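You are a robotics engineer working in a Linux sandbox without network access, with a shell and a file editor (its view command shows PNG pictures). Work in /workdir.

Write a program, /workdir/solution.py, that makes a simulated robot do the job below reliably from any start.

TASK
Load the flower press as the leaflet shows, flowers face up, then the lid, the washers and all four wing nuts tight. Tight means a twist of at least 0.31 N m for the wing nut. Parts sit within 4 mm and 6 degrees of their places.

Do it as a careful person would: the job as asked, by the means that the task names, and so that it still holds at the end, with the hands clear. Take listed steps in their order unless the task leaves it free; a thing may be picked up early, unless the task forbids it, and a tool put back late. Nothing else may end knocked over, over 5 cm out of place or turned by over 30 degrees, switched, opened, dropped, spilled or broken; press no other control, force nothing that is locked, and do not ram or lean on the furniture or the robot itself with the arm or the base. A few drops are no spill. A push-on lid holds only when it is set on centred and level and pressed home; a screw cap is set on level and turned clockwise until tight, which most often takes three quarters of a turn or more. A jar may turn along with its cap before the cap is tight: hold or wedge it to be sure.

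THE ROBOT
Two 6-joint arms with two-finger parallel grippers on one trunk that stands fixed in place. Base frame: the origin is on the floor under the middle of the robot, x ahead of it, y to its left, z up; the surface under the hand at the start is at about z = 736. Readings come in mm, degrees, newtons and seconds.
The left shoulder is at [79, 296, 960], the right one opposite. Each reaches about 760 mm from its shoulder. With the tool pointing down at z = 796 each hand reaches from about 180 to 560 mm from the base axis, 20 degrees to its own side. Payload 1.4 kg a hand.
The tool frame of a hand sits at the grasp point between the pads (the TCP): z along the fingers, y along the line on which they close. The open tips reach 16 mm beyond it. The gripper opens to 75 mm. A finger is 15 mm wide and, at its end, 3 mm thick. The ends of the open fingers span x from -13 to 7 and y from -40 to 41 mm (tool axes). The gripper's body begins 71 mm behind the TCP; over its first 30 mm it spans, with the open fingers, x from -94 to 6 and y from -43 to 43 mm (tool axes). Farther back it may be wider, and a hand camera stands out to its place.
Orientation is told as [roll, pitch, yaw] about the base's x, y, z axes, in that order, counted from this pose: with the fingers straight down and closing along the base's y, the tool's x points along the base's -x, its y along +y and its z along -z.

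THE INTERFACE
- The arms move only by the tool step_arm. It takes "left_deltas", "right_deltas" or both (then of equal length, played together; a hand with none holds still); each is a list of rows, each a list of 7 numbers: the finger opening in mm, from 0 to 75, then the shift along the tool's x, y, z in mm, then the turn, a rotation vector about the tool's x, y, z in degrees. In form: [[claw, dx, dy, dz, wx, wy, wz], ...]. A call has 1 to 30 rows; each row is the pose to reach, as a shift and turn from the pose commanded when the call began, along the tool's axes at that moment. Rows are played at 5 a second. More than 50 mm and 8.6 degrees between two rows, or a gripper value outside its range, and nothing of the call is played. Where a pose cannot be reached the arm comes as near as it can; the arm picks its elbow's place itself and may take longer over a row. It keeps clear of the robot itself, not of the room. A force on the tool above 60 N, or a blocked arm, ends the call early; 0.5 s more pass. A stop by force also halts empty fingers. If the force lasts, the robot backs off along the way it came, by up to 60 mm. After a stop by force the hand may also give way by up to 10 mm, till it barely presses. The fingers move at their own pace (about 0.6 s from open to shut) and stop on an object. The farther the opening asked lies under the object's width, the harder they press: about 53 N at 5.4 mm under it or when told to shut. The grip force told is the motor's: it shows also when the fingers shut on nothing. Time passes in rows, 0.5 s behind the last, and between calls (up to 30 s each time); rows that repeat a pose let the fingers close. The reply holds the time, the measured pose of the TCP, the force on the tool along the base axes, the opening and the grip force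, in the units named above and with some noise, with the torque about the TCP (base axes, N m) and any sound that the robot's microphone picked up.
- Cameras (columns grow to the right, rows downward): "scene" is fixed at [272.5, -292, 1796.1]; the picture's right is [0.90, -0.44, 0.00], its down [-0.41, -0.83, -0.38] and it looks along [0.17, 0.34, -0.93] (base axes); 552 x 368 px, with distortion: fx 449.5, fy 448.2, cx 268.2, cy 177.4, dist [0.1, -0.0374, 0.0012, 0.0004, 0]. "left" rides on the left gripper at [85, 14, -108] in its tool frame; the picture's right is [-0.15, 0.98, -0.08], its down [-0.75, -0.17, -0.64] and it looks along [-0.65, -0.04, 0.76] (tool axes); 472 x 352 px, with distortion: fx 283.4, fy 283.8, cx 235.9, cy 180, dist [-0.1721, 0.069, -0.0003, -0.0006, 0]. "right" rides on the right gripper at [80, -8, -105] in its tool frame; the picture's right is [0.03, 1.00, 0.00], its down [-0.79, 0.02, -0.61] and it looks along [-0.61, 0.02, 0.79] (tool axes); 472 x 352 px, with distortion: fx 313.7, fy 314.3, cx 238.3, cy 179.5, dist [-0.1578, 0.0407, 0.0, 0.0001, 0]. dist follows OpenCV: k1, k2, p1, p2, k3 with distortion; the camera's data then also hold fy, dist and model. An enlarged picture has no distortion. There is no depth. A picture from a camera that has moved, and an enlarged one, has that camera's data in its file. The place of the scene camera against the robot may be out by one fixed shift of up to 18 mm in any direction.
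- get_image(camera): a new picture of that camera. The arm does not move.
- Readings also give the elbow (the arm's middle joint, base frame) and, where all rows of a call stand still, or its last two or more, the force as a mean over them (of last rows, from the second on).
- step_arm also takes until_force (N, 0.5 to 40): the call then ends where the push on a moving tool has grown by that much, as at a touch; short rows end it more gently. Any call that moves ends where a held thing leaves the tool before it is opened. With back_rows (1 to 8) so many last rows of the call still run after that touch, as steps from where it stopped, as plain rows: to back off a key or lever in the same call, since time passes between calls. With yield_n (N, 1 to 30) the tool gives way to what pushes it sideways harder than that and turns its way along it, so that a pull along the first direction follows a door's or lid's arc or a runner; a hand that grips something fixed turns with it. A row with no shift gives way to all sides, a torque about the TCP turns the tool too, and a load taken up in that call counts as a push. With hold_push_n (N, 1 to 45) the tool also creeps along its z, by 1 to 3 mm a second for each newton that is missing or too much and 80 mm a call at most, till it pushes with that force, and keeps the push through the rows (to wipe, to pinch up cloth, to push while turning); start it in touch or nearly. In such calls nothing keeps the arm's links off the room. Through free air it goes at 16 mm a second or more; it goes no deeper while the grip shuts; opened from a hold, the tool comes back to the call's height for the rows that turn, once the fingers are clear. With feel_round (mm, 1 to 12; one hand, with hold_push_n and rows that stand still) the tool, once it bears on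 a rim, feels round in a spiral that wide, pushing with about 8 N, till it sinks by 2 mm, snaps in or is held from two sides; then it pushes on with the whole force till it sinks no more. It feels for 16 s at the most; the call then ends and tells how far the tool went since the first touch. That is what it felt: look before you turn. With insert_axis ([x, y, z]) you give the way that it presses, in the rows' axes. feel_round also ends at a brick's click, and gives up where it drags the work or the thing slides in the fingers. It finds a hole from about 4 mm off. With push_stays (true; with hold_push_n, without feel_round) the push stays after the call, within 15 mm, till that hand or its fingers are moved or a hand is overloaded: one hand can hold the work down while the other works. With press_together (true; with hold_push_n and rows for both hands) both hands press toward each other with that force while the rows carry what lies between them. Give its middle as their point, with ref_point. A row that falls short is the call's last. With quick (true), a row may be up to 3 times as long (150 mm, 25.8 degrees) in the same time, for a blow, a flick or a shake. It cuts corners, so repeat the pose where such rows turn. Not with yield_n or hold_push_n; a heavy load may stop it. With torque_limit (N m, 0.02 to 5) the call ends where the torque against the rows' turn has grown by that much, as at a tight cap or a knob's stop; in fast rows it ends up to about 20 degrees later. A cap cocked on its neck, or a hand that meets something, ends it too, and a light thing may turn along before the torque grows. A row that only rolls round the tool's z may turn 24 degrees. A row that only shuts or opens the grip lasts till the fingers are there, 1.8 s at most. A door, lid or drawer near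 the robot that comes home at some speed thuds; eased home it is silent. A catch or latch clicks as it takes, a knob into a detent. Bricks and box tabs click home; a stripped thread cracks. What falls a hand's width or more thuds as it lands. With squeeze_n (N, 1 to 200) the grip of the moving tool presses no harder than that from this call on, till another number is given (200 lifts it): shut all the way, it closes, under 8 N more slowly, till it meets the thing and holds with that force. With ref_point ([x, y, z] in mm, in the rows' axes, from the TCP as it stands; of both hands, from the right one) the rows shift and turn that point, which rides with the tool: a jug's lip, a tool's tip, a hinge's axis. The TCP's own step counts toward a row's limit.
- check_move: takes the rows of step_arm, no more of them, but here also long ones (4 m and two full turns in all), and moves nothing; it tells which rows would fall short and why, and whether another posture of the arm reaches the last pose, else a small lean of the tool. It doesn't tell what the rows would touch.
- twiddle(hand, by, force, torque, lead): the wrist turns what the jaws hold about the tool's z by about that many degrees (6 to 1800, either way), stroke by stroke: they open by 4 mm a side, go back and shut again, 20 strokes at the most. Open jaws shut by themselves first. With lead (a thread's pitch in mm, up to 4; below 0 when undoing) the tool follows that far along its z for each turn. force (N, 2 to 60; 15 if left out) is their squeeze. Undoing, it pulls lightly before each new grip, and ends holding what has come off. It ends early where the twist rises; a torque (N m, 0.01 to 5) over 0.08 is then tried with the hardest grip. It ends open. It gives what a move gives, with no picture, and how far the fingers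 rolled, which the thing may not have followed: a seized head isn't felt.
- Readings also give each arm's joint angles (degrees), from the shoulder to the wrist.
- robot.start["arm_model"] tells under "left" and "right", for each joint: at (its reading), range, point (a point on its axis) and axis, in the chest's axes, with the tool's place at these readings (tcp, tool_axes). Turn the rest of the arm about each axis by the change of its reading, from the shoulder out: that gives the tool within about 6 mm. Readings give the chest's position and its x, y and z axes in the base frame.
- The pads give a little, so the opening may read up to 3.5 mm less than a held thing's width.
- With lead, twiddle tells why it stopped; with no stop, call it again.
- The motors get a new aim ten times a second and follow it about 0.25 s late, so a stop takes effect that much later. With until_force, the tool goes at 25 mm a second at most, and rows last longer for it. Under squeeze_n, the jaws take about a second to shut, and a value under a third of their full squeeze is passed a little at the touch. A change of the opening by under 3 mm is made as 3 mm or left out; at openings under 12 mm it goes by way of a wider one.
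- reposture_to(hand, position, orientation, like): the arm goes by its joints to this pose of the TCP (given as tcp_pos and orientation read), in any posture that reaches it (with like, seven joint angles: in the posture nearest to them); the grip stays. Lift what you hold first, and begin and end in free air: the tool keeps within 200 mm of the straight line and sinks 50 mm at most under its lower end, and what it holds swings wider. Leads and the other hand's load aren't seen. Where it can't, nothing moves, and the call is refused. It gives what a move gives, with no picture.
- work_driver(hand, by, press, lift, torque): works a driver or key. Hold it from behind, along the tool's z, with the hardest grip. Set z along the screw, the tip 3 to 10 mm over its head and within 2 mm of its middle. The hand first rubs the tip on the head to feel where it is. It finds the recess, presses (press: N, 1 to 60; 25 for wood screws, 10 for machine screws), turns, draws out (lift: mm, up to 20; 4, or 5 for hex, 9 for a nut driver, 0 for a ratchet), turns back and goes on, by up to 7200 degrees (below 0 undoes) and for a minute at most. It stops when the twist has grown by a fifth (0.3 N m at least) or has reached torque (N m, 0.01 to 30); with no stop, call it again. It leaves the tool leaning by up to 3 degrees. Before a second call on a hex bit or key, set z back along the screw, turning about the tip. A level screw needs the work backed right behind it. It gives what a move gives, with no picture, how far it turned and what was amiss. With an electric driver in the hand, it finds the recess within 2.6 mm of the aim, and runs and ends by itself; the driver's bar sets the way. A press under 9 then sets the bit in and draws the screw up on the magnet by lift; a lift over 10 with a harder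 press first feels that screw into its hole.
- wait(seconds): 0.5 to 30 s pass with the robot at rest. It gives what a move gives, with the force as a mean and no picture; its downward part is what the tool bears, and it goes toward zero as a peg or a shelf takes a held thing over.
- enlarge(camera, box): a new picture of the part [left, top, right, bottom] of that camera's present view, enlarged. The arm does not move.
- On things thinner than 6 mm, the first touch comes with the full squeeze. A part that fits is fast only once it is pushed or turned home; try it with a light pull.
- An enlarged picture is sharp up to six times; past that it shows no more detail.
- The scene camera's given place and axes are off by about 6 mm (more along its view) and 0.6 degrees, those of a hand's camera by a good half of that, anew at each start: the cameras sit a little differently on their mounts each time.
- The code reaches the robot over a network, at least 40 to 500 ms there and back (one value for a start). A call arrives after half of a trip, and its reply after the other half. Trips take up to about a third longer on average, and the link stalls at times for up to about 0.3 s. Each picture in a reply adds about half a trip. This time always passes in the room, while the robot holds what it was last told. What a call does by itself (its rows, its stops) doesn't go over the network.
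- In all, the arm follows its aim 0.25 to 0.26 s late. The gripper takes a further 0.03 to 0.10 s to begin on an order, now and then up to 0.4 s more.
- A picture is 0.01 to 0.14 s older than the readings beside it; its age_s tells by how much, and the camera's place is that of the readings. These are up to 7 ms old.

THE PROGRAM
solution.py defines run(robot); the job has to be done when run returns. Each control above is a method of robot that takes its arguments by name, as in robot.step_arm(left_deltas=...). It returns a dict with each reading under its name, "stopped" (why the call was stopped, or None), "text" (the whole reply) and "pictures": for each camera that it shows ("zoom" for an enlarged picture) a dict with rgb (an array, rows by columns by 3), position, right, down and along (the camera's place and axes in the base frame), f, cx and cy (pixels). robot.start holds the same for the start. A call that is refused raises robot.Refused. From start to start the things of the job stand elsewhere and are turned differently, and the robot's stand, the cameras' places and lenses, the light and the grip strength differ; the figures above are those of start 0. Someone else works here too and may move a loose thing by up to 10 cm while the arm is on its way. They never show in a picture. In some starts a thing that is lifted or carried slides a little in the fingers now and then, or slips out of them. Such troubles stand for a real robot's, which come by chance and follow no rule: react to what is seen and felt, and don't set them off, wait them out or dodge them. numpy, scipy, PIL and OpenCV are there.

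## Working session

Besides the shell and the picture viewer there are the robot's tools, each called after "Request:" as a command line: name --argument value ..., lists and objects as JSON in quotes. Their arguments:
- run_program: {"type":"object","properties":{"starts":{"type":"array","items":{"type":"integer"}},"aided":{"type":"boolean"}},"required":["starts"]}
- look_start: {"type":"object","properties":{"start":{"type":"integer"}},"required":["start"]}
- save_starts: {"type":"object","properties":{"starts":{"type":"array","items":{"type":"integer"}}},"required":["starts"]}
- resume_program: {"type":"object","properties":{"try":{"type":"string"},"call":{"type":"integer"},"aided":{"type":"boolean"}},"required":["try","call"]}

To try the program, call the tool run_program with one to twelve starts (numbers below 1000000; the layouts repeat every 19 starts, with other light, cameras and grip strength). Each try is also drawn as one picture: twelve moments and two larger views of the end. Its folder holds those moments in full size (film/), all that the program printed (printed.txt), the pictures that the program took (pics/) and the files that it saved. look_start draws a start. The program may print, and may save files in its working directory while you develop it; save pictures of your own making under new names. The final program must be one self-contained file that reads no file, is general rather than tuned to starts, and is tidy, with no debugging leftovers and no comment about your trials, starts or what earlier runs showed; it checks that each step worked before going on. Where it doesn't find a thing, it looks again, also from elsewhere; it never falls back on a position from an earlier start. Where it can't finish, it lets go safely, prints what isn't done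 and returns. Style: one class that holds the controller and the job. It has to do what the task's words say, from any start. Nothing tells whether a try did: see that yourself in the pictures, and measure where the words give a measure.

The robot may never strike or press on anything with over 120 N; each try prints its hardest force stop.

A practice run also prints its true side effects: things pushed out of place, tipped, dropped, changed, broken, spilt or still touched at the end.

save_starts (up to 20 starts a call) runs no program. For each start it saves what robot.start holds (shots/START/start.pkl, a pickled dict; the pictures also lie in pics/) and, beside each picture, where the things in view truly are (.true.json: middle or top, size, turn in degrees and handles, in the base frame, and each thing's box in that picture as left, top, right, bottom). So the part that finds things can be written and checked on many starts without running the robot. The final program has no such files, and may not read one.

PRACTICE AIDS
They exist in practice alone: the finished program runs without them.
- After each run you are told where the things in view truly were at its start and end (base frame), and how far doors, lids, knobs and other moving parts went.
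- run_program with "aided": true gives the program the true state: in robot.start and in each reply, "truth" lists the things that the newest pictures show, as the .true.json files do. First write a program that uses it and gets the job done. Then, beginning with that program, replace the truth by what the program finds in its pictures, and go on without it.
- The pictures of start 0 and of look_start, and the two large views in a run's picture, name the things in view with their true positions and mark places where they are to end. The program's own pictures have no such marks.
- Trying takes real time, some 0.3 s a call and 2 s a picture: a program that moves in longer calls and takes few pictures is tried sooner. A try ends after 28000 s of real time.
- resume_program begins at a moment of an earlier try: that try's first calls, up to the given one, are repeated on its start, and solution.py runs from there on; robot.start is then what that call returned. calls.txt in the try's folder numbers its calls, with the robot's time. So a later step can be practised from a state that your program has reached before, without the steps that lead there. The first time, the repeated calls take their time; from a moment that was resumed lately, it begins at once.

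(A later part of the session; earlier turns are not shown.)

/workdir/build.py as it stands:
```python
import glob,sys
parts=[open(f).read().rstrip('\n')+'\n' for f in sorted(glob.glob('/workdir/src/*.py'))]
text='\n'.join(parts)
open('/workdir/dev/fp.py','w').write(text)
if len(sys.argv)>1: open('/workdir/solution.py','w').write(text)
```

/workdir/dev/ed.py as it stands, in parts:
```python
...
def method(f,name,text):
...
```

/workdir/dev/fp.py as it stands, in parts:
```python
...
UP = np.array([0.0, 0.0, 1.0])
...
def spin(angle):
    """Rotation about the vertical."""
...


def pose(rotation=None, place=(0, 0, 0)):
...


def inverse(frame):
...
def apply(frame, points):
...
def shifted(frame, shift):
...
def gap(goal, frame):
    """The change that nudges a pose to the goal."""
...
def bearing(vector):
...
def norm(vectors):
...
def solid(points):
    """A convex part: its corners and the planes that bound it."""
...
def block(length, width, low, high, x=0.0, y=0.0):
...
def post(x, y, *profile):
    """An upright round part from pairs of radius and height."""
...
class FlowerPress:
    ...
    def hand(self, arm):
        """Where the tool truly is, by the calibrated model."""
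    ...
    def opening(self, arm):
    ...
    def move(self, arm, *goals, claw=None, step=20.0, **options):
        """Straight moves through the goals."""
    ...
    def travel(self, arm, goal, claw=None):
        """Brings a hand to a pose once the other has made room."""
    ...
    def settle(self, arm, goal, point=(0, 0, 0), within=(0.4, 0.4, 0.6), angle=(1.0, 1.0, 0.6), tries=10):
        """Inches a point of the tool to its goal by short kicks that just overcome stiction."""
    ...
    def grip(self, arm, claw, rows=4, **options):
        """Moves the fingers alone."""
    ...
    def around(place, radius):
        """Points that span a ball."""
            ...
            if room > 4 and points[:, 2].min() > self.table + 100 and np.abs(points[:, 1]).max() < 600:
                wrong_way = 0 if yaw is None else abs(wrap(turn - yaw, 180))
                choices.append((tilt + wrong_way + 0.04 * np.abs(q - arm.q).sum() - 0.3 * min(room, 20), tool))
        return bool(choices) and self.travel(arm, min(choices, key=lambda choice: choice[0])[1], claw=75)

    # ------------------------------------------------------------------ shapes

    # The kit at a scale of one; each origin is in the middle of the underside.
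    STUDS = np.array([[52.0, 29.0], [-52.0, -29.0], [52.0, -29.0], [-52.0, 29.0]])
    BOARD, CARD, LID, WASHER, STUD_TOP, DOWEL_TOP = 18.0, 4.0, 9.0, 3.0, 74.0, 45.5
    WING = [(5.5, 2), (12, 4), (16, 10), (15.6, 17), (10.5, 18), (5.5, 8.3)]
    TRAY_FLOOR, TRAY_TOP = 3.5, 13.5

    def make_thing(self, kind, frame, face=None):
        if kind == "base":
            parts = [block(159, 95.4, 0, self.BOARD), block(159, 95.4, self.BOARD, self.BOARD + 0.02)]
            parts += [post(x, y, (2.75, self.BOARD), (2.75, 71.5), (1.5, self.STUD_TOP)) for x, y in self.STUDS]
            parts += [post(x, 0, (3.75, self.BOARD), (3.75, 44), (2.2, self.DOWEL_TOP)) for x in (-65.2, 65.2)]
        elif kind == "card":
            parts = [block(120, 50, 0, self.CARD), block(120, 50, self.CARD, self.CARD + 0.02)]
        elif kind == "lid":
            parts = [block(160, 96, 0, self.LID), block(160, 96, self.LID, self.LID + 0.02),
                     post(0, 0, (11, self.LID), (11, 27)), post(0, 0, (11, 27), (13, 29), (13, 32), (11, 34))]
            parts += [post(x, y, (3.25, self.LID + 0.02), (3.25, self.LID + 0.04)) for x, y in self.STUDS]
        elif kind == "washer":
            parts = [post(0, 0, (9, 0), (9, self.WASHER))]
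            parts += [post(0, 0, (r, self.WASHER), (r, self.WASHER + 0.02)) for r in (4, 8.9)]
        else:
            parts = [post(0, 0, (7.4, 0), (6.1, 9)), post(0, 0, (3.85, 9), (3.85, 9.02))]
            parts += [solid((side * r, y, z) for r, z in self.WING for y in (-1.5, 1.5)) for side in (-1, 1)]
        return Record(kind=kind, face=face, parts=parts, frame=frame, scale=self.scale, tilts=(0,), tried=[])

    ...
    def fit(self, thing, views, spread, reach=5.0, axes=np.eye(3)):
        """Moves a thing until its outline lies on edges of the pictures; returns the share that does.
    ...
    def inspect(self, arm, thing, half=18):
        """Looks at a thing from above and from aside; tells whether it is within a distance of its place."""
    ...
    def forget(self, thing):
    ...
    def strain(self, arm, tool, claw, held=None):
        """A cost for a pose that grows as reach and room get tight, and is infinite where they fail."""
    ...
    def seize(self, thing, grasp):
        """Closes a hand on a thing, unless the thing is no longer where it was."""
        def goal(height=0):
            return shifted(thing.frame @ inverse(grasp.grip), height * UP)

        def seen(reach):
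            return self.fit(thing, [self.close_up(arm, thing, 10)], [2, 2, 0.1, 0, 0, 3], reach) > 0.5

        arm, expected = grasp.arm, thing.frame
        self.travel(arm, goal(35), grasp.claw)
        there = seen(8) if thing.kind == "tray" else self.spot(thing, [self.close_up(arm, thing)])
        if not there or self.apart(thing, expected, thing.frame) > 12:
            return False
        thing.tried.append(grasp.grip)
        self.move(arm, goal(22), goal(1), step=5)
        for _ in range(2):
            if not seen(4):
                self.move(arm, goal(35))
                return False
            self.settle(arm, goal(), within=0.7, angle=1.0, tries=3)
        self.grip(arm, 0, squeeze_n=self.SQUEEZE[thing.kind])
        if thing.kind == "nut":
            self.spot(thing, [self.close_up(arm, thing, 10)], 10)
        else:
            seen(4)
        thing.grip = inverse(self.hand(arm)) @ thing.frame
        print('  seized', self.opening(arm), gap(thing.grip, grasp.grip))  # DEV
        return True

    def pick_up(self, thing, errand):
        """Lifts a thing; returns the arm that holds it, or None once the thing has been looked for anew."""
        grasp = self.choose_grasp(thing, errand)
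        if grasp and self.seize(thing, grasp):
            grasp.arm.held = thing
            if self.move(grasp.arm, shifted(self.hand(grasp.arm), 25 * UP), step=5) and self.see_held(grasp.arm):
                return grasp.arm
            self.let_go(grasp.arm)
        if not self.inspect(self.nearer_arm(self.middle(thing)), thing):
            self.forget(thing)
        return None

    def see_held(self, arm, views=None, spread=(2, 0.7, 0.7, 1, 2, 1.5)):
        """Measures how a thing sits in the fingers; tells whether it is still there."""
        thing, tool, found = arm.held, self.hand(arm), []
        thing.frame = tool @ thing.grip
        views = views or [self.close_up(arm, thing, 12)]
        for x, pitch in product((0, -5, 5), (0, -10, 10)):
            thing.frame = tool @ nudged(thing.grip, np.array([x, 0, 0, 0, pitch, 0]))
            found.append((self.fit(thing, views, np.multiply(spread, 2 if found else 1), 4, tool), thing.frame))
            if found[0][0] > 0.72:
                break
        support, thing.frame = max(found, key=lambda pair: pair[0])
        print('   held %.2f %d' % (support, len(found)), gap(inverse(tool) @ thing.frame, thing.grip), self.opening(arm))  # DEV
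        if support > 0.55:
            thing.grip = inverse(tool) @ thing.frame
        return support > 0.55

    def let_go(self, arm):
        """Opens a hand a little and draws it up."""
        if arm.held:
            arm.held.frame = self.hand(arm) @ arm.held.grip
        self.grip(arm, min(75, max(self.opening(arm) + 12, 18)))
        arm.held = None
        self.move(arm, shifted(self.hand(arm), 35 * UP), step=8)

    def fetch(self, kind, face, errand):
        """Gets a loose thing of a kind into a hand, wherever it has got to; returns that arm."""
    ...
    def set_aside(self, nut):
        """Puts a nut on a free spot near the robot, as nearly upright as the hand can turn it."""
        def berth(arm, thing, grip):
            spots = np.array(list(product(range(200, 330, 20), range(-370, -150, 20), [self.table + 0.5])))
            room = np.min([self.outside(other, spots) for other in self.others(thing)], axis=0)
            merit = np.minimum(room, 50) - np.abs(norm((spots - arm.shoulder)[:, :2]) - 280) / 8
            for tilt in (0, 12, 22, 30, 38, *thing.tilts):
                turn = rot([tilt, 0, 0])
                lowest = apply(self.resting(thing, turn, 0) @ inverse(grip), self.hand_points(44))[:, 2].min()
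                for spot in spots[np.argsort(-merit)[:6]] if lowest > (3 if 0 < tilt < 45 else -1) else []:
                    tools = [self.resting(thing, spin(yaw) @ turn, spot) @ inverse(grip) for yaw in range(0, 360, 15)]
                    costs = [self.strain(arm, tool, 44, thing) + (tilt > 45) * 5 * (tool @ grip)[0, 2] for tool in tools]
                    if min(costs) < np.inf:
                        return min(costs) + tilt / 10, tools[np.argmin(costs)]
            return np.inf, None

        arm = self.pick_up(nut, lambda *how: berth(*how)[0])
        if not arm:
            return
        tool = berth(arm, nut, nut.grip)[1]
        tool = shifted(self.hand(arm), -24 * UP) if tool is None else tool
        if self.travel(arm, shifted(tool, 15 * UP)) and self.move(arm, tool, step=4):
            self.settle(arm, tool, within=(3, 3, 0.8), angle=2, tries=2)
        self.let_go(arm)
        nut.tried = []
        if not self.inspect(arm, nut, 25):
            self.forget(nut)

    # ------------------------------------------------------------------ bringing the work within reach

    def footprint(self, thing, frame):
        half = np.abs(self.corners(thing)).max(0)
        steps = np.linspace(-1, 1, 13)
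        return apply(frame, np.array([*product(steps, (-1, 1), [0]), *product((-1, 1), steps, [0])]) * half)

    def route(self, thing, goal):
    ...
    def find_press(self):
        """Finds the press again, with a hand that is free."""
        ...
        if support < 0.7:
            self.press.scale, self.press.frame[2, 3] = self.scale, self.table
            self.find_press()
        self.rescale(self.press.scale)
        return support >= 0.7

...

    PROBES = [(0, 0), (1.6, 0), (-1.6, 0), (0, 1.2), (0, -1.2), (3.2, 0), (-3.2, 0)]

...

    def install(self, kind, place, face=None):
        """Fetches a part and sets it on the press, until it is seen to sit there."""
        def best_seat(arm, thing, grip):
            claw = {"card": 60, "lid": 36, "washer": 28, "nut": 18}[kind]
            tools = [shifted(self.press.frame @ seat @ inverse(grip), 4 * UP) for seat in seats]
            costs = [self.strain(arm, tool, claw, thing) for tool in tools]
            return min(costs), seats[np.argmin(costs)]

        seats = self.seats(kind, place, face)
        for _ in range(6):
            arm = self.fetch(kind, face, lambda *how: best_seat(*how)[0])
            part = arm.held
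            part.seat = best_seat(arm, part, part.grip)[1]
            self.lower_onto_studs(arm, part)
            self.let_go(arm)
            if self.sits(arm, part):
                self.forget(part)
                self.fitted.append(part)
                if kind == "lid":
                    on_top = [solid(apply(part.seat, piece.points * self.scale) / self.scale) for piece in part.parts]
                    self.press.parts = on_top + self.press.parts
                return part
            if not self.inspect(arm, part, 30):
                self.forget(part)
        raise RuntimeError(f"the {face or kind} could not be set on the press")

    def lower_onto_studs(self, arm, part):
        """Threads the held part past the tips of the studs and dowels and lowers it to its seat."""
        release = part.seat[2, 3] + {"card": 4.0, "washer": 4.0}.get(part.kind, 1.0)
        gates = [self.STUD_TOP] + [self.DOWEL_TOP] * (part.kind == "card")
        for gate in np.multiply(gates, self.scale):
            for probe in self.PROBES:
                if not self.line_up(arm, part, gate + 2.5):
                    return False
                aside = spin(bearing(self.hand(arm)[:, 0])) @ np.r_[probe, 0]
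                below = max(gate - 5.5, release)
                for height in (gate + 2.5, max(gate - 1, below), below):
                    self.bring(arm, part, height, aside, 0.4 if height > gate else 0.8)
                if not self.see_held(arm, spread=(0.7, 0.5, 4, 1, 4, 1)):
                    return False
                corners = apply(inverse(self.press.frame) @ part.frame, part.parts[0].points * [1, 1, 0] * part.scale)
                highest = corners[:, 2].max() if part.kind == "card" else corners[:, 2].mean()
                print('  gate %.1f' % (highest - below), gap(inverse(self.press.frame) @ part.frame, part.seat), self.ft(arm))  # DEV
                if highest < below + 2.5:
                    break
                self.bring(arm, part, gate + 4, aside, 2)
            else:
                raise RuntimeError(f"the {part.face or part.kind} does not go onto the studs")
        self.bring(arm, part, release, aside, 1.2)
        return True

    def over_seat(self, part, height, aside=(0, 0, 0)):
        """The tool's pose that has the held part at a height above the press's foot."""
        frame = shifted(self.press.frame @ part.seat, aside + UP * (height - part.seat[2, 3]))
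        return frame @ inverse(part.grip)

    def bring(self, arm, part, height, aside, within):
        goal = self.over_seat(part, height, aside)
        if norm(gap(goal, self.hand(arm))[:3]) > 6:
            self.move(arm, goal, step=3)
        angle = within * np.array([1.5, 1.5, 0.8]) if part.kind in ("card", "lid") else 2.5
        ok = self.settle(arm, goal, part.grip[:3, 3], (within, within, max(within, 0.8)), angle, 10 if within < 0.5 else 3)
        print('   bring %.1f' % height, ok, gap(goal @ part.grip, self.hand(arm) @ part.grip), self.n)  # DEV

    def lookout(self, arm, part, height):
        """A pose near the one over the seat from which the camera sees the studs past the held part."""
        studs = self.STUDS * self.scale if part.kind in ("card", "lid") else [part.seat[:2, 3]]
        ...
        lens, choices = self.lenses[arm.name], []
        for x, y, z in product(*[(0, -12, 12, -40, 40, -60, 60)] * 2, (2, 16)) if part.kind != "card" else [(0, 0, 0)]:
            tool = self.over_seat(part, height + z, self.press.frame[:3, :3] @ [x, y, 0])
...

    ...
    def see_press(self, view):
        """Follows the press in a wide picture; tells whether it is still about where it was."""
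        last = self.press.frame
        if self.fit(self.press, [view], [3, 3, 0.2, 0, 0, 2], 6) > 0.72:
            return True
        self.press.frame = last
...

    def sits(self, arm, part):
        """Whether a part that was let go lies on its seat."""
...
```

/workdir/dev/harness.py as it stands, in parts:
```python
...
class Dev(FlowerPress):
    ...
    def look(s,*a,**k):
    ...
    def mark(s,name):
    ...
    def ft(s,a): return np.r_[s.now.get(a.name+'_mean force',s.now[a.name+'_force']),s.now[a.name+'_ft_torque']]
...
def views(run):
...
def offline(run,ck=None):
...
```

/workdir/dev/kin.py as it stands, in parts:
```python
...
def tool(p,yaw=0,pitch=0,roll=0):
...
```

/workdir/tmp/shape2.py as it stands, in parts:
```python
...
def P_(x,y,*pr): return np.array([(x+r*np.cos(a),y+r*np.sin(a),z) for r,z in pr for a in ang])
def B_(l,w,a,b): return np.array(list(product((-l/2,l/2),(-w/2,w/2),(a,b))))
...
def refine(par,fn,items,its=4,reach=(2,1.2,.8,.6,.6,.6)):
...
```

```bash
cd /workdir && cat > tmp/shape3.py <<'E'
from shape2 import *
items=[]
for run,ck in (('018_start0',182),('018_start6',173),('018_start2',289),('018_start8',242)):
    V=views(run); s=offline(run,ck); f0=s.press.frame
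    for n in [n for n in V if n<ck][-8:]:
        s.press.frame=f0; s.fit(s.press,[V[n]],[3,3,3,2,2,3],5); items.append((s,[V[n]],s.press,[s.press.frame]))
fn=lambda p:[B_(p.l,p.w,p.z0,p.h),B_(p.tl,p.tw,p.h,p.h+.02)]+[P_(a*52.1,b*29.05,(p.r,p.h),(p.r,50)) for a,b in Q]+[P_(a*52.1,b*29.05,(3,p.zt),(3,72.3),(2,74)) for a,b in Q]+[P_(a*p.dx,0,(p.dr,p.h),(p.dr,p.dh-p.dc),(p.dt,p.dh)) for a in(-1,1)]
refine(dict(l=159.2,w=95.4,h=19.2,tl=159,tw=95,z0=2,r=2.7,zt=52,dx=65.2,dr=3.75,dh=46,dc=1.5,dt=2.3),fn,items,4)
items=[]
for run,ck in (('018_start0',731),('018_start6',721)):
    V=views(run); s=offline(run,ck); w=[p for p in s.fitted if p.kind=='washer'][0]; s.fitted=[]; s.things=[]
    for n in [n for n in V if 14<(V[n].opening or 0)<17.5 and V[n].f>1000][::3][:14]:
        w.frame=V[n].tool@w.grip; s.fit(w,[V[n]],[3,3,3,2,4,3],3); items.append((s,[V[n]],w,[w.frame]))
fn=lambda p:[P_(0,0,(9,0),(9,p.h-p.c),(p.rt,p.h)),P_(0,0,(p.rt,p.h),(p.rt,p.h+.02)),P_(0,0,(p.r1,p.h),(p.r1,p.h+.02))]
refine(dict(h=3,c=.6,rt=8.4,r1=3.9),fn,items,5,(1,.6,.4,.4,.4))
E
cd tmp; time python3 shape3.py
```

```text
32 sup 0.89 err 0.134 l=159.06(0.05) w=95.38(0.04) h=20.22(0.09) tl=159.04(0.05) tw=95.37(0.03) z0=2.49(0.11) r=2.66(0.01) zt=51.21(0.10) dx=65.32(0.03) dr=3.74(0.02) dh=47.09(0.49) dc=1.04(0.49) dt=2.99(0.43)
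32 sup 0.89 err 0.125 l=159.11(0.06) w=95.39(0.04) h=20.25(0.10) tl=159.09(0.06) tw=95.39(0.04) z0=2.52(0.12) r=2.66(0.02) zt=51.17(0.11) dx=65.32(0.03) dr=3.75(0.02) dh=47.07(0.56) dc=0.94(0.56) dt=3.02(0.52)
24 sup 0.91 err 0.044 h=2.57(0.10) c=0.87(0.09) rt=8.44(0.05) r1=3.96(0.02)
24 sup 0.91 err 0.042 h=2.52(0.10) c=0.91(0.09) rt=8.41(0.05) r1=3.96(0.02)
real	0m18.903s
user	0m18.561s
sys	0m0.511s
```

```bash
cd /workdir && cat > tmp/e.py <<'E'
import sys; sys.path.insert(0,'dev'); from ed import *
sub('35','STUDS = np.array([[52.0, 29.0], [-52.0, -29.0], [52.0, -29.0], [-52.0, 29.0]])','STUDS = np.array([[1, 1], [-1, -1], [1, -1], [-1, 1]]) * [52.1, 29.05]')
sub('35','= 18.0, 4.0, 9.0, 3.0, 74.0, 45.5','= 19.25, 4.0, 8.75, 3.0, 74.0, 46.2\n    THREAD = [(3, 50.5), (3, 72.3), (2, STUD_TOP)]')
sub('35','''            parts = [block(159, 95.4, 0, self.BOARD), block(159, 95.4, self.BOARD, self.BOARD + 0.02)]
            parts += [post(x, y, (2.75, self.BOARD), (2.75, 71.5), (1.5, self.STUD_TOP)) for x, y in self.STUDS]
            parts += [post(x, 0, (3.75, self.BOARD), (3.75, 44), (2.2, self.DOWEL_TOP)) for x in (-65.2, 65.2)]
''','''            parts = [solid([(0, 0, 0), *block(159.1, 95.4, 2, self.BOARD).points]),
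                     block(159.1, 95.4, self.BOARD, self.BOARD + 0.02)]
            parts += [post(x, y, *profile) for x, y in self.STUDS
                      for profile in ([(2.66, self.BOARD), (2.66, 50.5)], self.THREAD)]
            parts += [post(x, 0, (3.75, self.BOARD), (3.75, 45.2), (3, self.DOWEL_TOP)) for x in (-65.3, 65.3)]
        elif kind == "stud":
            parts = [post(0, 0, *self.THREAD), post(0, 0, (2, self.STUD_TOP), (2, self.STUD_TOP + 0.02))]
''')
sub('35','post(0, 0, (11, self.LID), (11, 27)), post(0, 0, (11, 27), (13, 29), (13, 32), (11, 34))]','post(0, 0, (11, self.LID), (11, 26.5)), post(0, 0, (11, 26.5), (12.9, 28.5), (12.9, 32.6), (12.4, 33.4))]')
sub('35','(3.25, self.LID + 0.02), (3.25, self.LID + 0.04)','(3.55, self.LID + 0.02), (3.55, self.LID + 0.04)')
sub('35','''            parts = [post(0, 0, (9, 0), (9, self.WASHER))]
            parts += [post(0, 0, (r, self.WASHER), (r, self.WASHER + 0.02)) for r in (4, 8.9)]''','''            parts = [post(0, 0, (8.35, 0), (8.9, 0.5), (8.9, 2.2), (8.35, self.WASHER))]
            parts += [post(0, 0, (r, self.WASHER), (r, self.WASHER + 0.02)) for r in (3.9, 8.35)]''')

method('80','install','''
    def install(self, kind, place, face=None):
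        """Fetches a part and sets it on the press, until it is seen to sit there."""
        def best_seat(arm, thing, grip):
            claw = {"card": 60, "lid": 36, "washer": 28, "nut": 18}[kind]
            tools = [shifted(self.press.frame @ seat @ inverse(grip), 4 * UP) for seat in seats]
            costs = [self.strain(arm, tool, claw, thing) for tool in tools]
            return min(costs), seats[np.argmin(costs)]

        seats = self.seats(kind, place, face)
        for _ in range(6):
            arm = self.fetch(kind, face, lambda *how: best_seat(*how)[0])
            part = arm.held
            part.seat = best_seat(arm, part, part.grip)[1]
            if self.lower_onto_studs(arm, part):
                self.let_go(arm)
            elif self.opening(arm) > 1.5:
                self.put_down(arm, part.taken_at)
                continue
            else:
                self.let_go(arm)
            last = part.frame
            if self.sits(arm, part):
                self.forget(part)
                self.fitted.append(part)
                if kind == "lid":
                    on_top = [solid(apply(part.seat, piece.points * self.scale) / self.scale) for piece in part.parts]
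                    self.press.parts = on_top + self.press.parts
                return part
            part.frame = last
            if not self.inspect(arm, part, 50):
                self.forget(part)
        raise RuntimeError(f"the {face or kind} could not be set on the press")
''')
method('80','lower_onto_studs','''
    def lower_onto_studs(self, arm, part):
        """Threads the held part past the tips of the studs and dowels; tells whether it got to its seat."""
        release = part.seat[2, 3] + {"card": 4.0, "washer": 8.0}.get(part.kind, 0.0)
        gates = np.multiply([self.STUD_TOP] + [self.DOWEL_TOP] * (part.kind == "card"), self.scale)
        for _ in range(4):
            before = self.press.frame
            self.travel(arm, self.lookout(arm, part, gates[0]))
            if not self.see_both(arm, part, gates[0]):
                return False
            if norm(gap(self.press.frame, before)) < 6:
                break
        self.move(arm, self.over_seat(part, gates[0] + 10), step=5)
        for gate in gates:
            if not any(self.pass_gate(arm, part, gate, max(gate - 9, release), probe) for probe in self.PROBES):
                return False
        if release < gates[-1] - 10:
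            self.bring(arm, part, release, 1.2)
        return True

    def pass_gate(self, arm, part, gate, below, probe):
        """Lines the held part up over tips of a height and lowers it; tells whether it went past them."""
        aside = spin(bearing(self.hand(arm)[:, 0])) @ np.r_[probe, 0]
        for _ in range(5):
            if not self.still_holds(arm):
                return False
            self.bring(arm, part, gate + 2, 0.4, aside)
            if not self.see_both(arm, part, gate):
                return False
            off = gap(self.over_seat(part, gate + 2, aside) @ part.grip, part.frame)
            print('   off', off)  # DEV
            if norm(off[:2]) + abs(off[5]) * (part.kind in ("card", "lid")) < (0.9 if part.kind == "card" else 0.6):
                break
        self.bring(arm, part, max(gate - 1.5, below), 0.55, aside)
        self.bring(arm, part, below, 1.5, aside)
        if not self.see_both(arm, part, gate):
            return False
        corners = apply(inverse(self.press.frame) @ part.frame, part.parts[0].points * [1, 1, 0] * part.scale)
        height = corners[:, 2].max() if part.kind == "card" else corners[:, 2].mean()
        print('  gate %.1f %.1f' % (height - gate, below - gate), gap(inverse(self.press.frame) @ part.frame, part.seat), self.ft(arm), self.n)  # DEV
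        if height < max(gate - 4, below + 2.5):
            return True
        self.bring(arm, part, gate + 4, 2, aside)
        return False
''')
method('80','bring','''
    def bring(self, arm, part, height, within, aside=(0, 0, 0)):
        goal = self.over_seat(part, height, aside)
        if norm(gap(goal, self.hand(arm))[:3]) > 5:
            self.move(arm, goal, step=2.5)
        angle = within * np.array([1.5, 1.5, 0.8]) if part.kind in ("card", "lid") else 2.5
        ok = self.settle(arm, goal, part.grip[:3, 3], (within, within, max(within, 0.8)), angle, int(1.7 / within ** 2) + 1)
        print('   bring %.1f' % height, ok, gap(goal @ part.grip, self.hand(arm) @ part.grip), self.n)  # DEV
''')
sub('80','''* 2, (2, 16)) if part.kind != "card" else [(0, 0, 0)]:''','''* 2, (10, 22)) if part.kind != "card" else [(0, 0, 10)]:''')
method('80','line_up','''
    def see_both(self, arm, part, height):
        """Measures the held part and the press in the same pictures; tells whether the part is still held."""
        large = part.kind in ("card", "lid")
        part.frame, target = self.hand(arm) @ part.grip, self.over_seat(part, height - 6) @ part.grip
        views = [self.look(arm, np.vstack([self.around(apply(frame, (x, 0, 0)), 40 if large else 20)
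                                           for frame in (part.frame, target)])) for x in ((-55, 55) if large else (0,))]
        if not self.see_held(arm, views):
            return False
        if not self.see_press(self.look(arm)):
            self.find_press()
        elif large:
            self.fit(self.press, views, [1, 1, 0.3, 0, 0, 0.7], 2)
        else:
            stud = self.make_thing("stud", self.press.frame @ pose(None, part.seat[:3, 3] * [1, 1, 0]))
            support = self.fit(stud, views, [0.6, 0.6, 0, 0, 0, 0], 2)
            print('   stud %.2f' % support, apply(inverse(self.press.frame), stud.frame[:3, 3])[:2] - part.seat[:2, 3], self.press.frame[2, 3] - self.table)  # DEV
            if support > 0.5:
                part.seat = pose(part.seat, [*apply(inverse(self.press.frame), stud.frame[:3, 3])[:2], part.seat[2, 3]])
        return True
''')
sub('80','PROBES = [(0, 0), (1.6, 0), (-1.6, 0), (0, 1.2), (0, -1.2), (3.2, 0), (-3.2, 0)]','PROBES = [(0, 0), (0, 0), (1.2, 0), (-1.2, 0), (0, 1), (0, -1), (2.4, 0), (-2.4, 0)]')
sub('80','[3, 3, 0.2, 0, 0, 2], 6) > 0.72','[3, 3, 1, 0, 0, 2], 6) > 0.72')
sub('60','''        thing.grip = inverse(self.hand(arm)) @ thing.frame
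        print('  seized''','''        thing.taken_at, thing.width = self.hand(arm), self.opening(arm)
        thing.grip = inverse(thing.taken_at) @ thing.frame
        print('  seized''')
sub('60','''            grasp.arm.held = thing
''','''            grasp.arm.held, grasp.arm.load = thing, 1.0 * (thing.kind == "lid")
''')
sub('60','''        thing.frame = tool @ thing.grip
        views = views or''','''        thing.frame = tool @ thing.grip
        if not self.still_holds(arm):
            return False
        views = views or''')
sub('60','''    def see_held(''','''    def still_holds(self, arm):
        """Whether the fingers are as far apart as when they closed on what they hold."""
        return abs(self.opening(arm) - arm.held.width) < 0.5 + 0.3 * min(arm.held.width, 10)

    def see_held(''')
sub('60','        arm.held = None\n','        arm.held, arm.load = None, 0.0\n')
sub('60','''        tool = shifted(self.hand(arm), -24 * UP) if tool is None else tool
        if self.travel(arm, shifted(tool, 15 * UP)) and self.move(arm, tool, step=4):
            self.settle(arm, tool, within=(3, 3, 0.8), angle=2, tries=2)
        self.let_go(arm)
        nut.tried = []
        if not self.inspect(arm, nut, 25):
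            self.forget(nut)''','''        nut.tried = []
        self.put_down(arm, nut.taken_at if tool is None else tool)

    def put_down(self, arm, tool):
        """Lets go of the held thing with the hand in a pose, and looks where it has come to rest."""
        thing = arm.held
        if self.travel(arm, shifted(tool, 15 * UP)) and self.move(arm, tool, step=4):
            self.settle(arm, tool, within=(3, 3, 0.8), angle=2, tries=2)
        self.let_go(arm)
        if not self.inspect(arm, thing, 25):
            self.forget(thing)''')
E
python3 tmp/e.py && python3 build.py && grep -n "TOUR" -A6 src/40_calibrate.py | head -40
cat > solution.py <<'E'
import sys; sys.path.insert(0,'/workdir/dev')
from harness import *
def run(robot):
    sys.stdout=open('log.txt','w',buffering=1)
    s=Dev(robot,resume='018_start0/ck_610.pkl')
    try:
        lid=s.fitted[-1]; lid.parts=s.make_thing('lid',None).parts; lid.seat[2,3]=47.25*s.scale
        s.press.parts=[solid(apply(lid.seat,p.points*s.scale)/s.scale) for p in lid.parts]+s.make_thing('base',None).parts
        for x,y in s.STUDS: s.install('washer',[x,y,56]); s.mark('washer')
        for x,y in s.STUDS: s.install('nut',[x,y,66]); s.mark('nut')
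    except Exception: traceback.print_exc(file=sys.stdout); s.mark('fail')
E
```

```text
4:    TOUR = [(230, 300, 200, 0, -12, 0), (290, 230, 190, 25, -12, 0), (320, 170, 170, 55, -12, 8),
5-            (280, 120, 150, 90, -5, -10), (310, 70, 150, 115, -15, 10), (290, 10, 130, 135, 0, -8),
6-            (320, 110, 100, 85, -15, -12), (260, 30, 110, 55, 5, 15), (220, 130, 90, 15, -20, -10),
7-            (280, 100, 140, -20, -15, 12), (290, 170, 100, -55, 0, -12), (260, 220, 150, -80, -20, 10),
8-            (330, 260, 120, -100, -10, -12), (260, 330, 90, -50, -25, 0), (210, 310, 120, 0, 0, 15),
9-            (320, 350, 100, 50, -15, -15), (430, 330, 130, 85, -5, 12), (380, 220, 170, 100, 0, 0)]
10-    FINGER_MARK = np.array([6.6, 1.4, 12.2])
--
24:            for number, (x, y, height, yaw, pitch, roll) in enumerate(self.TOUR):
25-                place = [x, y * arm.side, self.table + height]
26-                self.swing(arm, self.aimed(place, -yaw * arm.side, pitch, roll * arm.side), claw=75)
27-                views.append(self.look(arm))
28-                if number in (6, 8, 11):
29-                    for side in (-1, 1):
30-                        mark = (self.FINGER_MARK + [0, self.opening(arm) / 2, 0]) * [1, side, 1]
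```

Request:
resume_program --try "018_start0" --call 610 --aided true

```text
start 0: the program ran to its end; ended at 5643 s after 3710 calls; force stops 0; side effects: none; picture: runs/021_start0/film.png
truly, at the start (base frame, mm): flower press base middle [547.0, 99.0, 772.0], turned 51.0 degrees; spacer card middle [609.0, 291.0, 751.0], turned -102.0 degrees; daisy blotter middle [679.0, 271.0, 751.0], turned 69.0 degrees; spacer card middle [457.0, 327.0, 751.0], turned 71.0 degrees; pansy blotter middle [636.0, 433.0, 751.0], turned -86.0 degrees; spacer card middle [560.0, 447.0, 751.0], turned 87.0 degrees; fern blotter middle [717.0, 417.0, 751.0], turned 83.0 degrees; spacer card middle [535.0, 310.0, 751.0], turned -102.0 degrees; flower press lid middle [602.0, -122.0, 767.0], turned -94.0 degrees; thick washer middle [534.0, -56.0, 752.0], turned -92.0 degrees; thick washer middle [532.0, -107.0, 752.0], turned 79.0 degrees; thick washer middle [529.0, -166.0, 752.0], turned -96.0 degrees; thick washer middle [525.0, -224.0, 752.0], turned -68.0 degrees; wing nut middle [404.0, -6.0, 742.0], turned 14.0 degrees; wing nut middle [448.0, -288.0, 742.0], turned 86.0 degrees; wing nut middle [386.0, -202.0, 741.0], turned -60.0 degrees
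truly, at the end (base frame, mm): flower press base middle [343.0, 1.0, 772.0], turned 63.0 degrees; flower press lid middle [342.0, 1.0, 799.0], turned -117.0 degrees; thick washer middle [294.0, -32.0, 793.0], turned -27.0 degrees; thick washer middle [391.0, 35.0, 793.0], turned 145.0 degrees; thick washer middle [345.0, -58.0, 793.0], turned 43.0 degrees; wing nut middle [340.0, 60.0, 809.0], turned -33.0 degrees; wing nut middle [441.0, -196.0, 749.0], turned 168.0 degrees; wing nut tray middle [543.0, -139.0, 743.0], turned -92.0 degrees; blotter tray middle [581.0, 368.0, 742.0], turned -104.0 degrees; yellow t-shirt middle [804.0, -306.0, 769.0], its own corners (two of the hem, then the upper outer ends) [[706.0, -334.0, 739.0], [797.0, -341.0, 737.0], [869.0, -381.0, 740.0], [774.0, -210.0, 737.0]], the middle of its top edge [900.0, -270.0, 746.0], 23% lying open
```

```bash
cd /workdir; cut -c1-150 runs/021*/log.txt | grep -v "^   spot" | head -130
```

```text
grasp washer [ 527.95 -220.78  751.43] ('right', (0, 0, -3), 271, 0, 0, 0, 32, 3.3)
  seized 16.2 [ 0.07  0.13 -0.43  0.06  0.49  0.86]
   held 0.90 1 [ 0.61  0.09 -1.04 -0.13 -2.69 -0.15] 16.0
   held 0.93 1 [ 0.37  0.03 -0.61 -0.44  0.02 -0.09] 16.0
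   stud 0.95 [ 0.21 -0.72] -0.574871323070397
   bring 75.7 True [-0.12  0.05  0.39  0.42  0.06  0.93] 676
   held 0.95 1 [ 0.35 -0.07 -0.43  0.2   0.83 -0.01] 16.0
   stud 0.87 [0.27 0.12] -1.2504688354456448
   off [-1.43  0.39 -0.73  0.01 -0.69  1.05]
   bring 75.7 True [-0.22  0.06 -0.2  -0.21 -1.01  0.48] 680
   held 0.95 1 [ 0.27 -0.01 -0.42 -0.05  0.4  -0.02] 16.0
   stud 0.79 [0.03 0.09] -1.1391500955198808
   off [ 0.43 -0.32 -0.52 -0.51 -1.28  0.37]
   bring 72.2 True [ 0.13 -0.21 -0.34 -0.53 -1.17 -0.99] 688
   bring 64.7 True [ 0.15 -0.29 -0.26  0.02 -0.17 -0.02] 689
   held 0.94 1 [ 0.26 -0.01 -0.32  0.01  1.12  0.01] 16.0
   stud 0.90 [-0.22 -0.44] -1.0031531929007542
  gate -8.6 -9.0 [ 0.27  1.3   9.37  1.23 -0.16 -0.01] [ 3.    1.8   1.3  -0.02  0.04  0.02] 691
   support 0.83
  sits True [-0.75 -0.49  0.6  -0.37 -2.53 -0.23]
CK washer 697 t=960 real=140
grasp washer [ 531.09 -163.26  751.37] ('right', (0, 0, -3), 285, 0, 0, 0, 32, 3.3)
  seized 16.2 [ 0.05  0.1  -0.41  0.12 -0.02 -0.26]
   held 0.91 1 [ 0.71  0.12 -1.09 -0.03 -2.79 -0.05] 16.0
   held 0.90 1 [ 0.57 -0.02 -0.83 -0.1   0.62 -0.07] 16.0
   stud 0.94 [-0.73 -0.23] 0.23504177931010872
   bring 75.7 True [ 0.02  0.33  0.6   0.43  0.01 -0.08] 714
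   held 0.91 1 [ 0.47 -0.02 -0.66 -0.16  0.58 -0.1 ] 16.0
   stud 0.83 [ 0.03 -0.03] 0.24141473034899263
   off [-0.99  1.27 -0.07  0.87 -0.4  -0.23]
   bring 75.7 True [ 0.23  0.12  0.31  0.43 -0.87 -0.51] 718
   held 0.92 1 [ 0.35 -0.02 -0.49 -0.16  0.59 -0.17] 16.0
   stud 0.85 [-0.1   0.04] 0.027620488662932985
   off [ 0.42 -0.14 -0.4   0.87 -1.29 -0.78]
   bring 72.2 True [-0.17  0.38 -0.44  1.24 -1.17 -0.39] 721
   bring 64.7 True [ 0.07  0.33  0.22  0.28 -0.11 -0.  ] 722
   held 0.93 1 [ 0.3  -0.02 -0.37 -0.03  0.65  0.1 ] 16.0
   stud 0.92 [ 0.51 -0.  ] -0.5393533598513613
  gate -8.3 -9.0 [-0.82 -0.28  9.64  0.    0.95 -0.25] [ 0.2   0.   -0.4  -0.05  0.02  0.01] 724
   support 0.90
  sits True [ 0.52  0.24  0.48  0.94 -1.67  0.1 ]
CK washer 730 t=1000 real=201
grasp washer [ 533.07 -104.13  751.57] ('right', (0, 0, -3), 285, 0, 0, 0, 32, 3.9)
  seized 16.2 [ 0.07  0.32 -3.52 -0.42  0.3   0.15]
   held 0.92 1 [ 0.67 -0.08 -1.06 -0.18 -2.46 -0.05] 16.0
   held 0.93 1 [ 0.56 -0.06 -0.67  0.17  1.25  0.03] 16.0
   stud 0.95 [-0.68 -0.85] -0.1321380307117579
   bring 75.7 True [ 0.15  0.12 -0.04  0.34  0.18 -0.53] 753
   held 0.95 1 [ 0.38  0.   -0.6  -0.22  0.28 -0.12] 16.0
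   stud 0.00 [-0.  0.] -0.08227086042052179
   off [-0.35  0.74 -0.59  0.06 -0.05 -0.75]
   bring 75.7 True [-0.22  0.   -0.11  0.18 -0.12  0.75] 757
   held 0.95 1 [ 0.36 -0.03 -0.5  -0.06  0.39 -0.15] 16.0
   stud 0.00 [-0. -0.] 0.0034123238198162653
   off [ 0.24 -0.26 -0.53  0.04 -0.49  0.78]
   bring 72.2 False [-0.86 -0.96 -1.91 -0.35 -0.02 -0.07] 765
   bring 64.7 False [-1.35 -1.51 -9.71 -0.53  0.19 -0.08] 767
   held 0.94 1 [ 0.1   0.   -0.41  0.35  0.46 -0.15] 16.0
   stud 0.00 [-0.  0.] -0.12428168199460288
  gate 1.3 -9.0 [ 2.01 -0.42 19.17  0.44 -0.1   0.31] [-4.1  -3.1   2.3  -0.07 -0.04 -0.01] 769
   bring 77.7 True [-0.58  0.43 -0.3   0.18 -0.32 -0.3 ] 770
   bring 75.7 False [-0.7  -0.65 -0.58  0.15 -0.57 -0.53] 781
   held 0.95 1 [ 1.14 -0.08  0.41  0.31  3.86 -0.2 ] 16.0
   stud 0.00 [-0.  0.] -0.42091714715536455
   off [-0.1  -1.12 -0.48 -0.39 -4.41 -0.75]
   bring 75.7 False [-0.48 -0.27 -0.35 -0.08 -4.03  0.43] 794
   held 0.96 1 [-0.08 -0.01 -0.09  0.01  0.87 -0.06] 16.0
   stud 0.00 [-0.  0.] -0.7768458701337977
   off [-0.31  0.42 -0.8  -0.27 -4.88  0.38]
   bring 72.2 False [-0.1   0.1  -4.13  0.03 -4.23  0.18] 802
   bring 64.7 False [ -0.79  -1.44 -12.15  -0.63   0.04  -0.07] 804
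   held 0.95 1 [ 0.04 -0.02 -0.08  0.12  0.04 -0.16] 16.0
   stud 0.90 [0.53 0.4 ] -0.3597321995423499
  gate 2.8 -9.0 [ 2.01  0.17 20.72  0.25 -0.44  0.29] [-5.8  -5.6   1.6   0.02  0.    0.01] 806
   bring 77.7 True [-0.78 -1.86  1.19 -0.51 -0.02 -0.29] 806
   bring 75.7 True [ 0.1   0.08 -0.04 -0.2  -0.45 -0.38] 817
   held 0.96 1 [-0.07  0.01 -0.06  0.18  0.41 -0.12] 16.0
   stud 0.91 [1.53 0.57] -2.616837555730285
   off [-2.1  -0.56 -2.36 -0.11 -0.89 -0.44]
   bring 75.7 True [-0.35 -0.21  0.4  -0.04 -1.13  1.45] 822
   held 0.95 1 [-0.   -0.02 -0.04  0.29  0.08 -0.09] 16.0
   stud 0.00 [-0.  0.] -0.3482324537949353
   off [ 1.7   2.1   2.63  0.23 -1.28  1.46]
   bring 75.7 False [-0.29 -0.22 -0.96 -0.26 -1.23 -0.64] 835
   held 0.96 1 [ 0.01 -0.01 -0.04  0.12  0.06 -0.  ] 16.0
   stud 0.00 [-0.  0.] 0.1257347469806973
   off [-0.11 -0.13 -0.52 -0.16 -1.31 -0.73]
   bring 72.2 False [ 0.28 -0.43 -3.62 -0.71 -0.76  0.44] 843
   bring 64.7 False [ -0.17  -0.86 -11.16  -0.64  -0.52   0.37] 845
   held 0.95 1 [ 0.02  0.   -0.04  0.06 -0.02 -0.06] 16.0
   stud 0.00 [-0.  0.] -0.2414035792677396
  gate 2.6 -9.0 [ 0.56  1.25 20.49  0.72 -0.27 -0.38] [-6.4  -4.8   2.   -0.01 -0.05 -0.03] 847
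   bring 77.7 True [-0.32 -0.8   1.43 -0.58 -0.52  0.38] 847
   bring 75.7 False [ 0.65 -0.29 -0.74 -0.12 -0.08  1.12] 858
   held 0.96 1 [ 0.03 -0.02 -0.06  0.09  0.03 -0.1 ] 16.0
   stud 0.91 [-1.59 -0.36] -0.14941191008176702
   off [ 0.16 -1.81 -0.7  -0.03 -0.14  0.94]
   bring 75.7 True [ 0.4  -0.37 -0.73  0.15 -0.12 -0.84] 863
   held 0.95 1 [ 0.02  0.   -0.03  0.03  0.02 -0.15] 16.0
   stud 0.92 [-0.14  0.13] -0.12347982689368564
   off [ 0.04 -0.13 -0.74  0.2  -0.15 -1.02]
   bring 72.2 False [-0.66 -1.53 -4.7   0.18 -0.18  0.67] 871
   bring 64.7 False [ -0.6   -1.87 -11.2   -0.3    0.11  -0.04] 873
   held 0.96 1 [-0.03  0.01  0.    0.03  0.69 -0.1 ] 16.0
   stud 0.91 [0.07 0.14] -0.602779351920617
  gate 2.7 -9.0 [ 2.28 -0.69 20.6   0.7  -0.11  0.16] [-2.9  -2.3   2.8  -0.07  0.04 -0.03] 875
   bring 77.7 True [-0.51 -1.99  1.32 -0.43 -0.57 -0.16] 875
   bring 75.7 False [-0.78 -0.88 -1.39 -0.25 -0.69 -1.83] 886
   held 0.96 1 [ 0.02  0.01 -0.03 -0.    0.11 -0.07] 16.0
   stud 0.94 [-0.22  0.17] 0.1795689054417835
   off [-1.02 -0.93 -0.64 -0.27 -0.8  -1.89]
   bring 75.7 True [-0.38 -0.29 -0.63  0.04 -0.98 -0.73] 890
   held 0.96 1 [-0.01 -0.01  0.01  0.13  0.   -0.03] 16.0
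   stud 0.92 [0.05 0.06] 0.15150010827960614
   off [-0.74  0.1  -0.66  0.18 -1.01 -0.63]
   bring 75.7 True [ 0.27 -0.1   0.17  0.03 -1.36 -1.4 ] 896
   held 0.96 1 [ 0.03  0.02 -0.05 -0.03  0.05  0.03] 16.0
   stud 0.91 [-0.1   0.16] -0.24826884379922376
   off [ 0.29 -0.83 -0.27 -0.01 -1.4  -1.5 ]
   bring 75.7 True [ 0.16 -0.29 -0.23  0.1  -1.34 -1.89] 899
   held 0.95 1 [-0.01 -0.01  0.02  0.    0.02 -0.04] 16.0
   stud 0.91 [-0.13  0.15] -0.19422084474058465
   off [-0.19 -0.13 -0.15  0.1  -1.35 -1.94]
   bring 72.2 True [ 0.39  0.19  0.43  0.29 -1.51 -0.85] 904
   bring 64.7 False [ 0.85 -0.01 -3.12 -0.07  0.09  0.05] 906
   held 0.96 1 [ 0.03  0.01 -0.08 -0.19 -0.1  -0.03] 16.0
   stud 0.88 [ 0.37 -0.85] -0.35643989190032244
  gate -5.6 -9.0 [-1.07  2.71 12.27 -0.11 -0.31  0.25] [ 2.1   2.1   2.7  -0.09 -0.03  0.02] 908
   support 0.88
  sits True [-0.49  1.35  0.63 -0.35 -1.94 -0.11]
```

```bash
cd /workdir && grep -v "^   " runs/021*/log.txt | cut -c1-150 | sed -n '14,75p'; grep "CK" runs/021*/log.txt | tail -3; tail -5 runs/021*/log.txt
```

```text
  gate 2.8 -9.0 [ 2.01  0.17 20.72  0.25 -0.44  0.29] [-5.8  -5.6   1.6   0.02  0.    0.01] 806
  gate 2.6 -9.0 [ 0.56  1.25 20.49  0.72 -0.27 -0.38] [-6.4  -4.8   2.   -0.01 -0.05 -0.03] 847
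  gate 2.7 -9.0 [ 2.28 -0.69 20.6   0.7  -0.11  0.16] [-2.9  -2.3   2.8  -0.07  0.04 -0.03] 875
  gate -5.6 -9.0 [-1.07  2.71 12.27 -0.11 -0.31  0.25] [ 2.1   2.1   2.7  -0.09 -0.03  0.02] 908
  sits True [-0.49  1.35  0.63 -0.35 -1.94 -0.11]
CK washer 914 t=1208 real=695
grasp washer [535.35 -52.3  751.64] ('right', (0, 0, -3), 269, 0, 0, 0, 32, 6.1)
  seized 17.1 [ 0.02  0.24 -2.1   0.19  0.35  0.53]
  gate -8.1 -9.0 [ 0.32  0.48  9.82  0.89 -0.26  0.19] [-0.1   0.    1.8  -0.08 -0.04 -0.02] 945
  sits True [-0.08 -0.28  0.51 -0.51 -2.08  0.55]
CK washer 951 t=1255 real=760
grasp nut [ 317.01 -186.15  742.62] ('right', (0, 0, 13), 27, 0, 45, 0, 45, 6.7)
  seized 30.8 [ -2.3   -2.91   9.5   90.24 -13.94  64.88]
grasp nut [ 325.5  -210.23  741.9 ] ('right', (0, 0, 13), -78, 0, -38, 0, 45, 6.3)
  seized 30.8 [-3.97  0.13  3.39 -0.37 -0.82 -0.54]
grasp nut [ 314.12 -201.04  745.15] ('right', (0, 0, 8.5), 341, 14, 0, 0, 18, 9.2)
  seized 2.5 [-0.47  0.09  0.13 -0.14  0.23  0.49]
  gate -5.8 -8.0 [ 0.44 -0.65  2.16  0.28  0.31 -0.76] [ 0.5   0.    0.5  -0.05  0.02 -0.02] 1034
  sits False [0. 0. 0. 0. 0. 0.]
grasp nut [ 387.83 -200.09  741.7 ] ('right', (0, 0, 13), 30, 0, 45, 0, 45, 4.6)
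  seized 30.8 [-1.14  0.1   2.07  1.57 -0.04  0.77]
grasp nut [ 321.72 -193.76  745.2 ] ('right', (0, 0, 8.5), 358, 14, 0, 0, 18, 9.2)
  seized 2.5 [-0.9   0.08  0.13  0.43 -0.84 -0.18]
  gate 6.7 -8.0 [ 3.66  2.05 14.69  0.73 -0.66  0.18] [-5.8  -5.1   1.9   0.05  0.    0.  ] 1164
  gate 7.0 -8.0 [ 5.26  2.59 14.98  0.05 -1.44  0.4 ] [-1.9  -0.1   3.1  -0.04  0.    0.  ] 1246
  gate 6.8 -8.0 [ 5.32  5.57 14.78  0.97 -1.36  0.08] [-1.2  -0.9   4.4  -0.05 -0.01  0.06] 1329
  gate 7.0 -8.0 [ 5.18  5.12 15.01  1.23 -1.25  0.27] [-3.5  -2.3   3.5  -0.01 -0.04 -0.03] 1412
  gate 6.7 -8.0 [ 5.3   6.   14.66  1.08 -1.47  0.26] [-1.6  -0.8   3.1   0.1   0.04  0.05] 1495
  gate 6.9 -8.0 [ 5.39  6.26 14.84  1.39 -1.4   0.33] [-5.2  -4.6   1.6   0.09  0.03 -0.01] 1578
  gate 6.9 -8.0 [ 5.54  7.59 14.9   0.65 -1.41  0.78] [-6.5  -4.2   1.9   0.1   0.01 -0.01] 1661
  gate -2.2 -8.0 [-4.47 -1.91  5.74 -0.07  0.61  0.21] [ 1.5  -0.3   2.8   0.09  0.    0.  ] 1741
grasp nut [ 319.83 -194.71  745.15] ('right', (0, 0, 13.5), 358, 12, 0, 0, 18, 10.4)
  seized 2.5 [ 0.6   0.08  0.34  0.31 -0.26 -0.2 ]
  gate 6.5 -8.0 [-0.89 -1.52 14.46 -1.25  0.47 -0.39] [-2.4  -1.9   5.2  -0.04 -0.01 -0.03] 1849
  gate 6.3 -8.0 [ 2.71 -3.   14.22 -0.48 -0.51 -0.15] [-3.7  -3.2   3.6   0.01  0.02  0.01] 1927
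  gate 5.8 -8.0 [ 2.97 -3.01 13.72 -0.53 -0.31 -0.11] [-4.7  -7.1   1.4   0.04 -0.07  0.04] 2007
  gate 6.8 -8.0 [ 1.79 -2.51 14.77 -2.02  0.03 -0.39] [-2.4  -4.7   3.3  -0.03  0.03  0.02] 2089
  gate 6.0 -8.0 [ 4.89 -3.83 13.94 -0.93 -0.37 -0.34] [-4.9  -6.6   2.1   0.04  0.03  0.  ] 2167
  gate 2.9 -8.0 [ 0.43 -1.79 10.85 -4.62 -0.23  0.31] [-3.8  -4.7   2.4   0.01 -0.05 -0.02] 2249
  gate 3.4 -8.0 [ 0.57 -1.84 11.32 -0.78 -0.06  0.16] [-3.3  -4.7   1.6  -0.01 -0.02  0.  ] 2273
  gate 3.6 -8.0 [ 0.39 -2.02 11.58 -1.46  0.03 -0.25] [-2.3  -3.9   0.9  -0.01 -0.08  0.01] 2349
grasp nut [330.21  76.15 745.16] None
grasp nut [ 450.1  -285.73  742.86] ('right', (0, 0, 9), 286, 0, 20, 0, 35.0, 35.8)
  seized 14.0 [ -2.19  -0.06   2.95  -7.83   1.53 -29.41]
grasp nut [ 316.94 -369.26  742.72] ('right', (0, 0, 13), -39, 0, 45, 0, 45, 4.4)
  seized 15.4 [ -2.78  -4.43  12.29 -54.37 -10.1  -34.95]
grasp nut [ 307.47 -365.94  742.8 ] ('right', (0, 0, 13), -21, 0, 35, 0, 45, 7.3)
  [2411 step_arm] ["right hand out of reach, approached as far as the arm can: row 11 (row 11: the arm would meet the robot's body; short by 9.0 mm an
  [2414 step_arm] ["right hand out of reach, approached as far as the arm can: row 2 (row 2: the arm would meet the robot's body; short by 5.0 mm and 
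  [2417 step_arm] ["right hand out of reach, approached as far as the arm can: row 2 (row 2: the arm would meet the robot's body; short by 69.0 mm and
  [2419 step_arm] ["right hand out of reach, approached as far as the arm can: row 2 (row 2: the arm would meet the robot's body; short by 65.0 mm and
  [2421 step_arm] ["right hand out of reach, approached as far as the arm can: row 2 (row 2: the arm would meet the robot's body; short by 68.0 mm and
  [2424 step_arm] ["right hand out of reach, approached as far as the arm can: row 2 (row 2: the arm would meet the robot's body; short by 66.0 mm and
  [2426 step_arm] ["right hand out of reach, approached as far as the arm can: row 2 (row 2: the arm would meet the robot's body; short by 67.0 mm and
  [2428 step_arm] ["right hand out of reach, approached as far as the arm can: row 2 (row 2: the arm would meet the robot's body; short by 66.0 mm and
  seized 21.0 [41.35  1.89 57.52  4.36 -2.84 -6.23]
grasp nut [ 444.08 -194.86  748.54] ('right', (0, 0, 8.5), -11, 14, 0, 0, 18, 9.1)
  seized 2.5 [-0.32  0.2  -0.55 -0.08  0.02 -0.07]
  gate 4.9 -8.0 [ 2.97 -2.96 12.88  3.23 -1.11  0.36] [-1.6  -5.    3.    0.12  0.01  0.03] 2531
  gate 5.1 -8.0 [ 3.37 -2.94 13.09  2.11 -1.75 -0.45] [-1.4  -2.7   4.1   0.09  0.11 -0.02] 2613
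  gate 5.4 -8.0 [ 4.02 -2.45 13.37  2.76 -1.32  0.04] [-3.4  -4.8   3.3   0.03  0.    0.01] 2695
  gate 5.7 -8.0 [ 3.09 -4.38 13.62  0.76 -0.57  0.14] [-1.7  -3.6   3.8   0.05  0.06  0.03] 2778
CK washer 914 t=1208 real=695
CK washer 951 t=1255 real=760
CK fail 4320 t=5643 real=11658
                        ~~~~~~~~~^^^^^^^^^^^^^^^^
  File "/workdir/dev/fp.py", line 1587, in install
    raise RuntimeError(f"the {face or kind} could not be set on the press")
RuntimeError: the nut could not be set on the press
CK fail 4320 t=5643 real=11658
```

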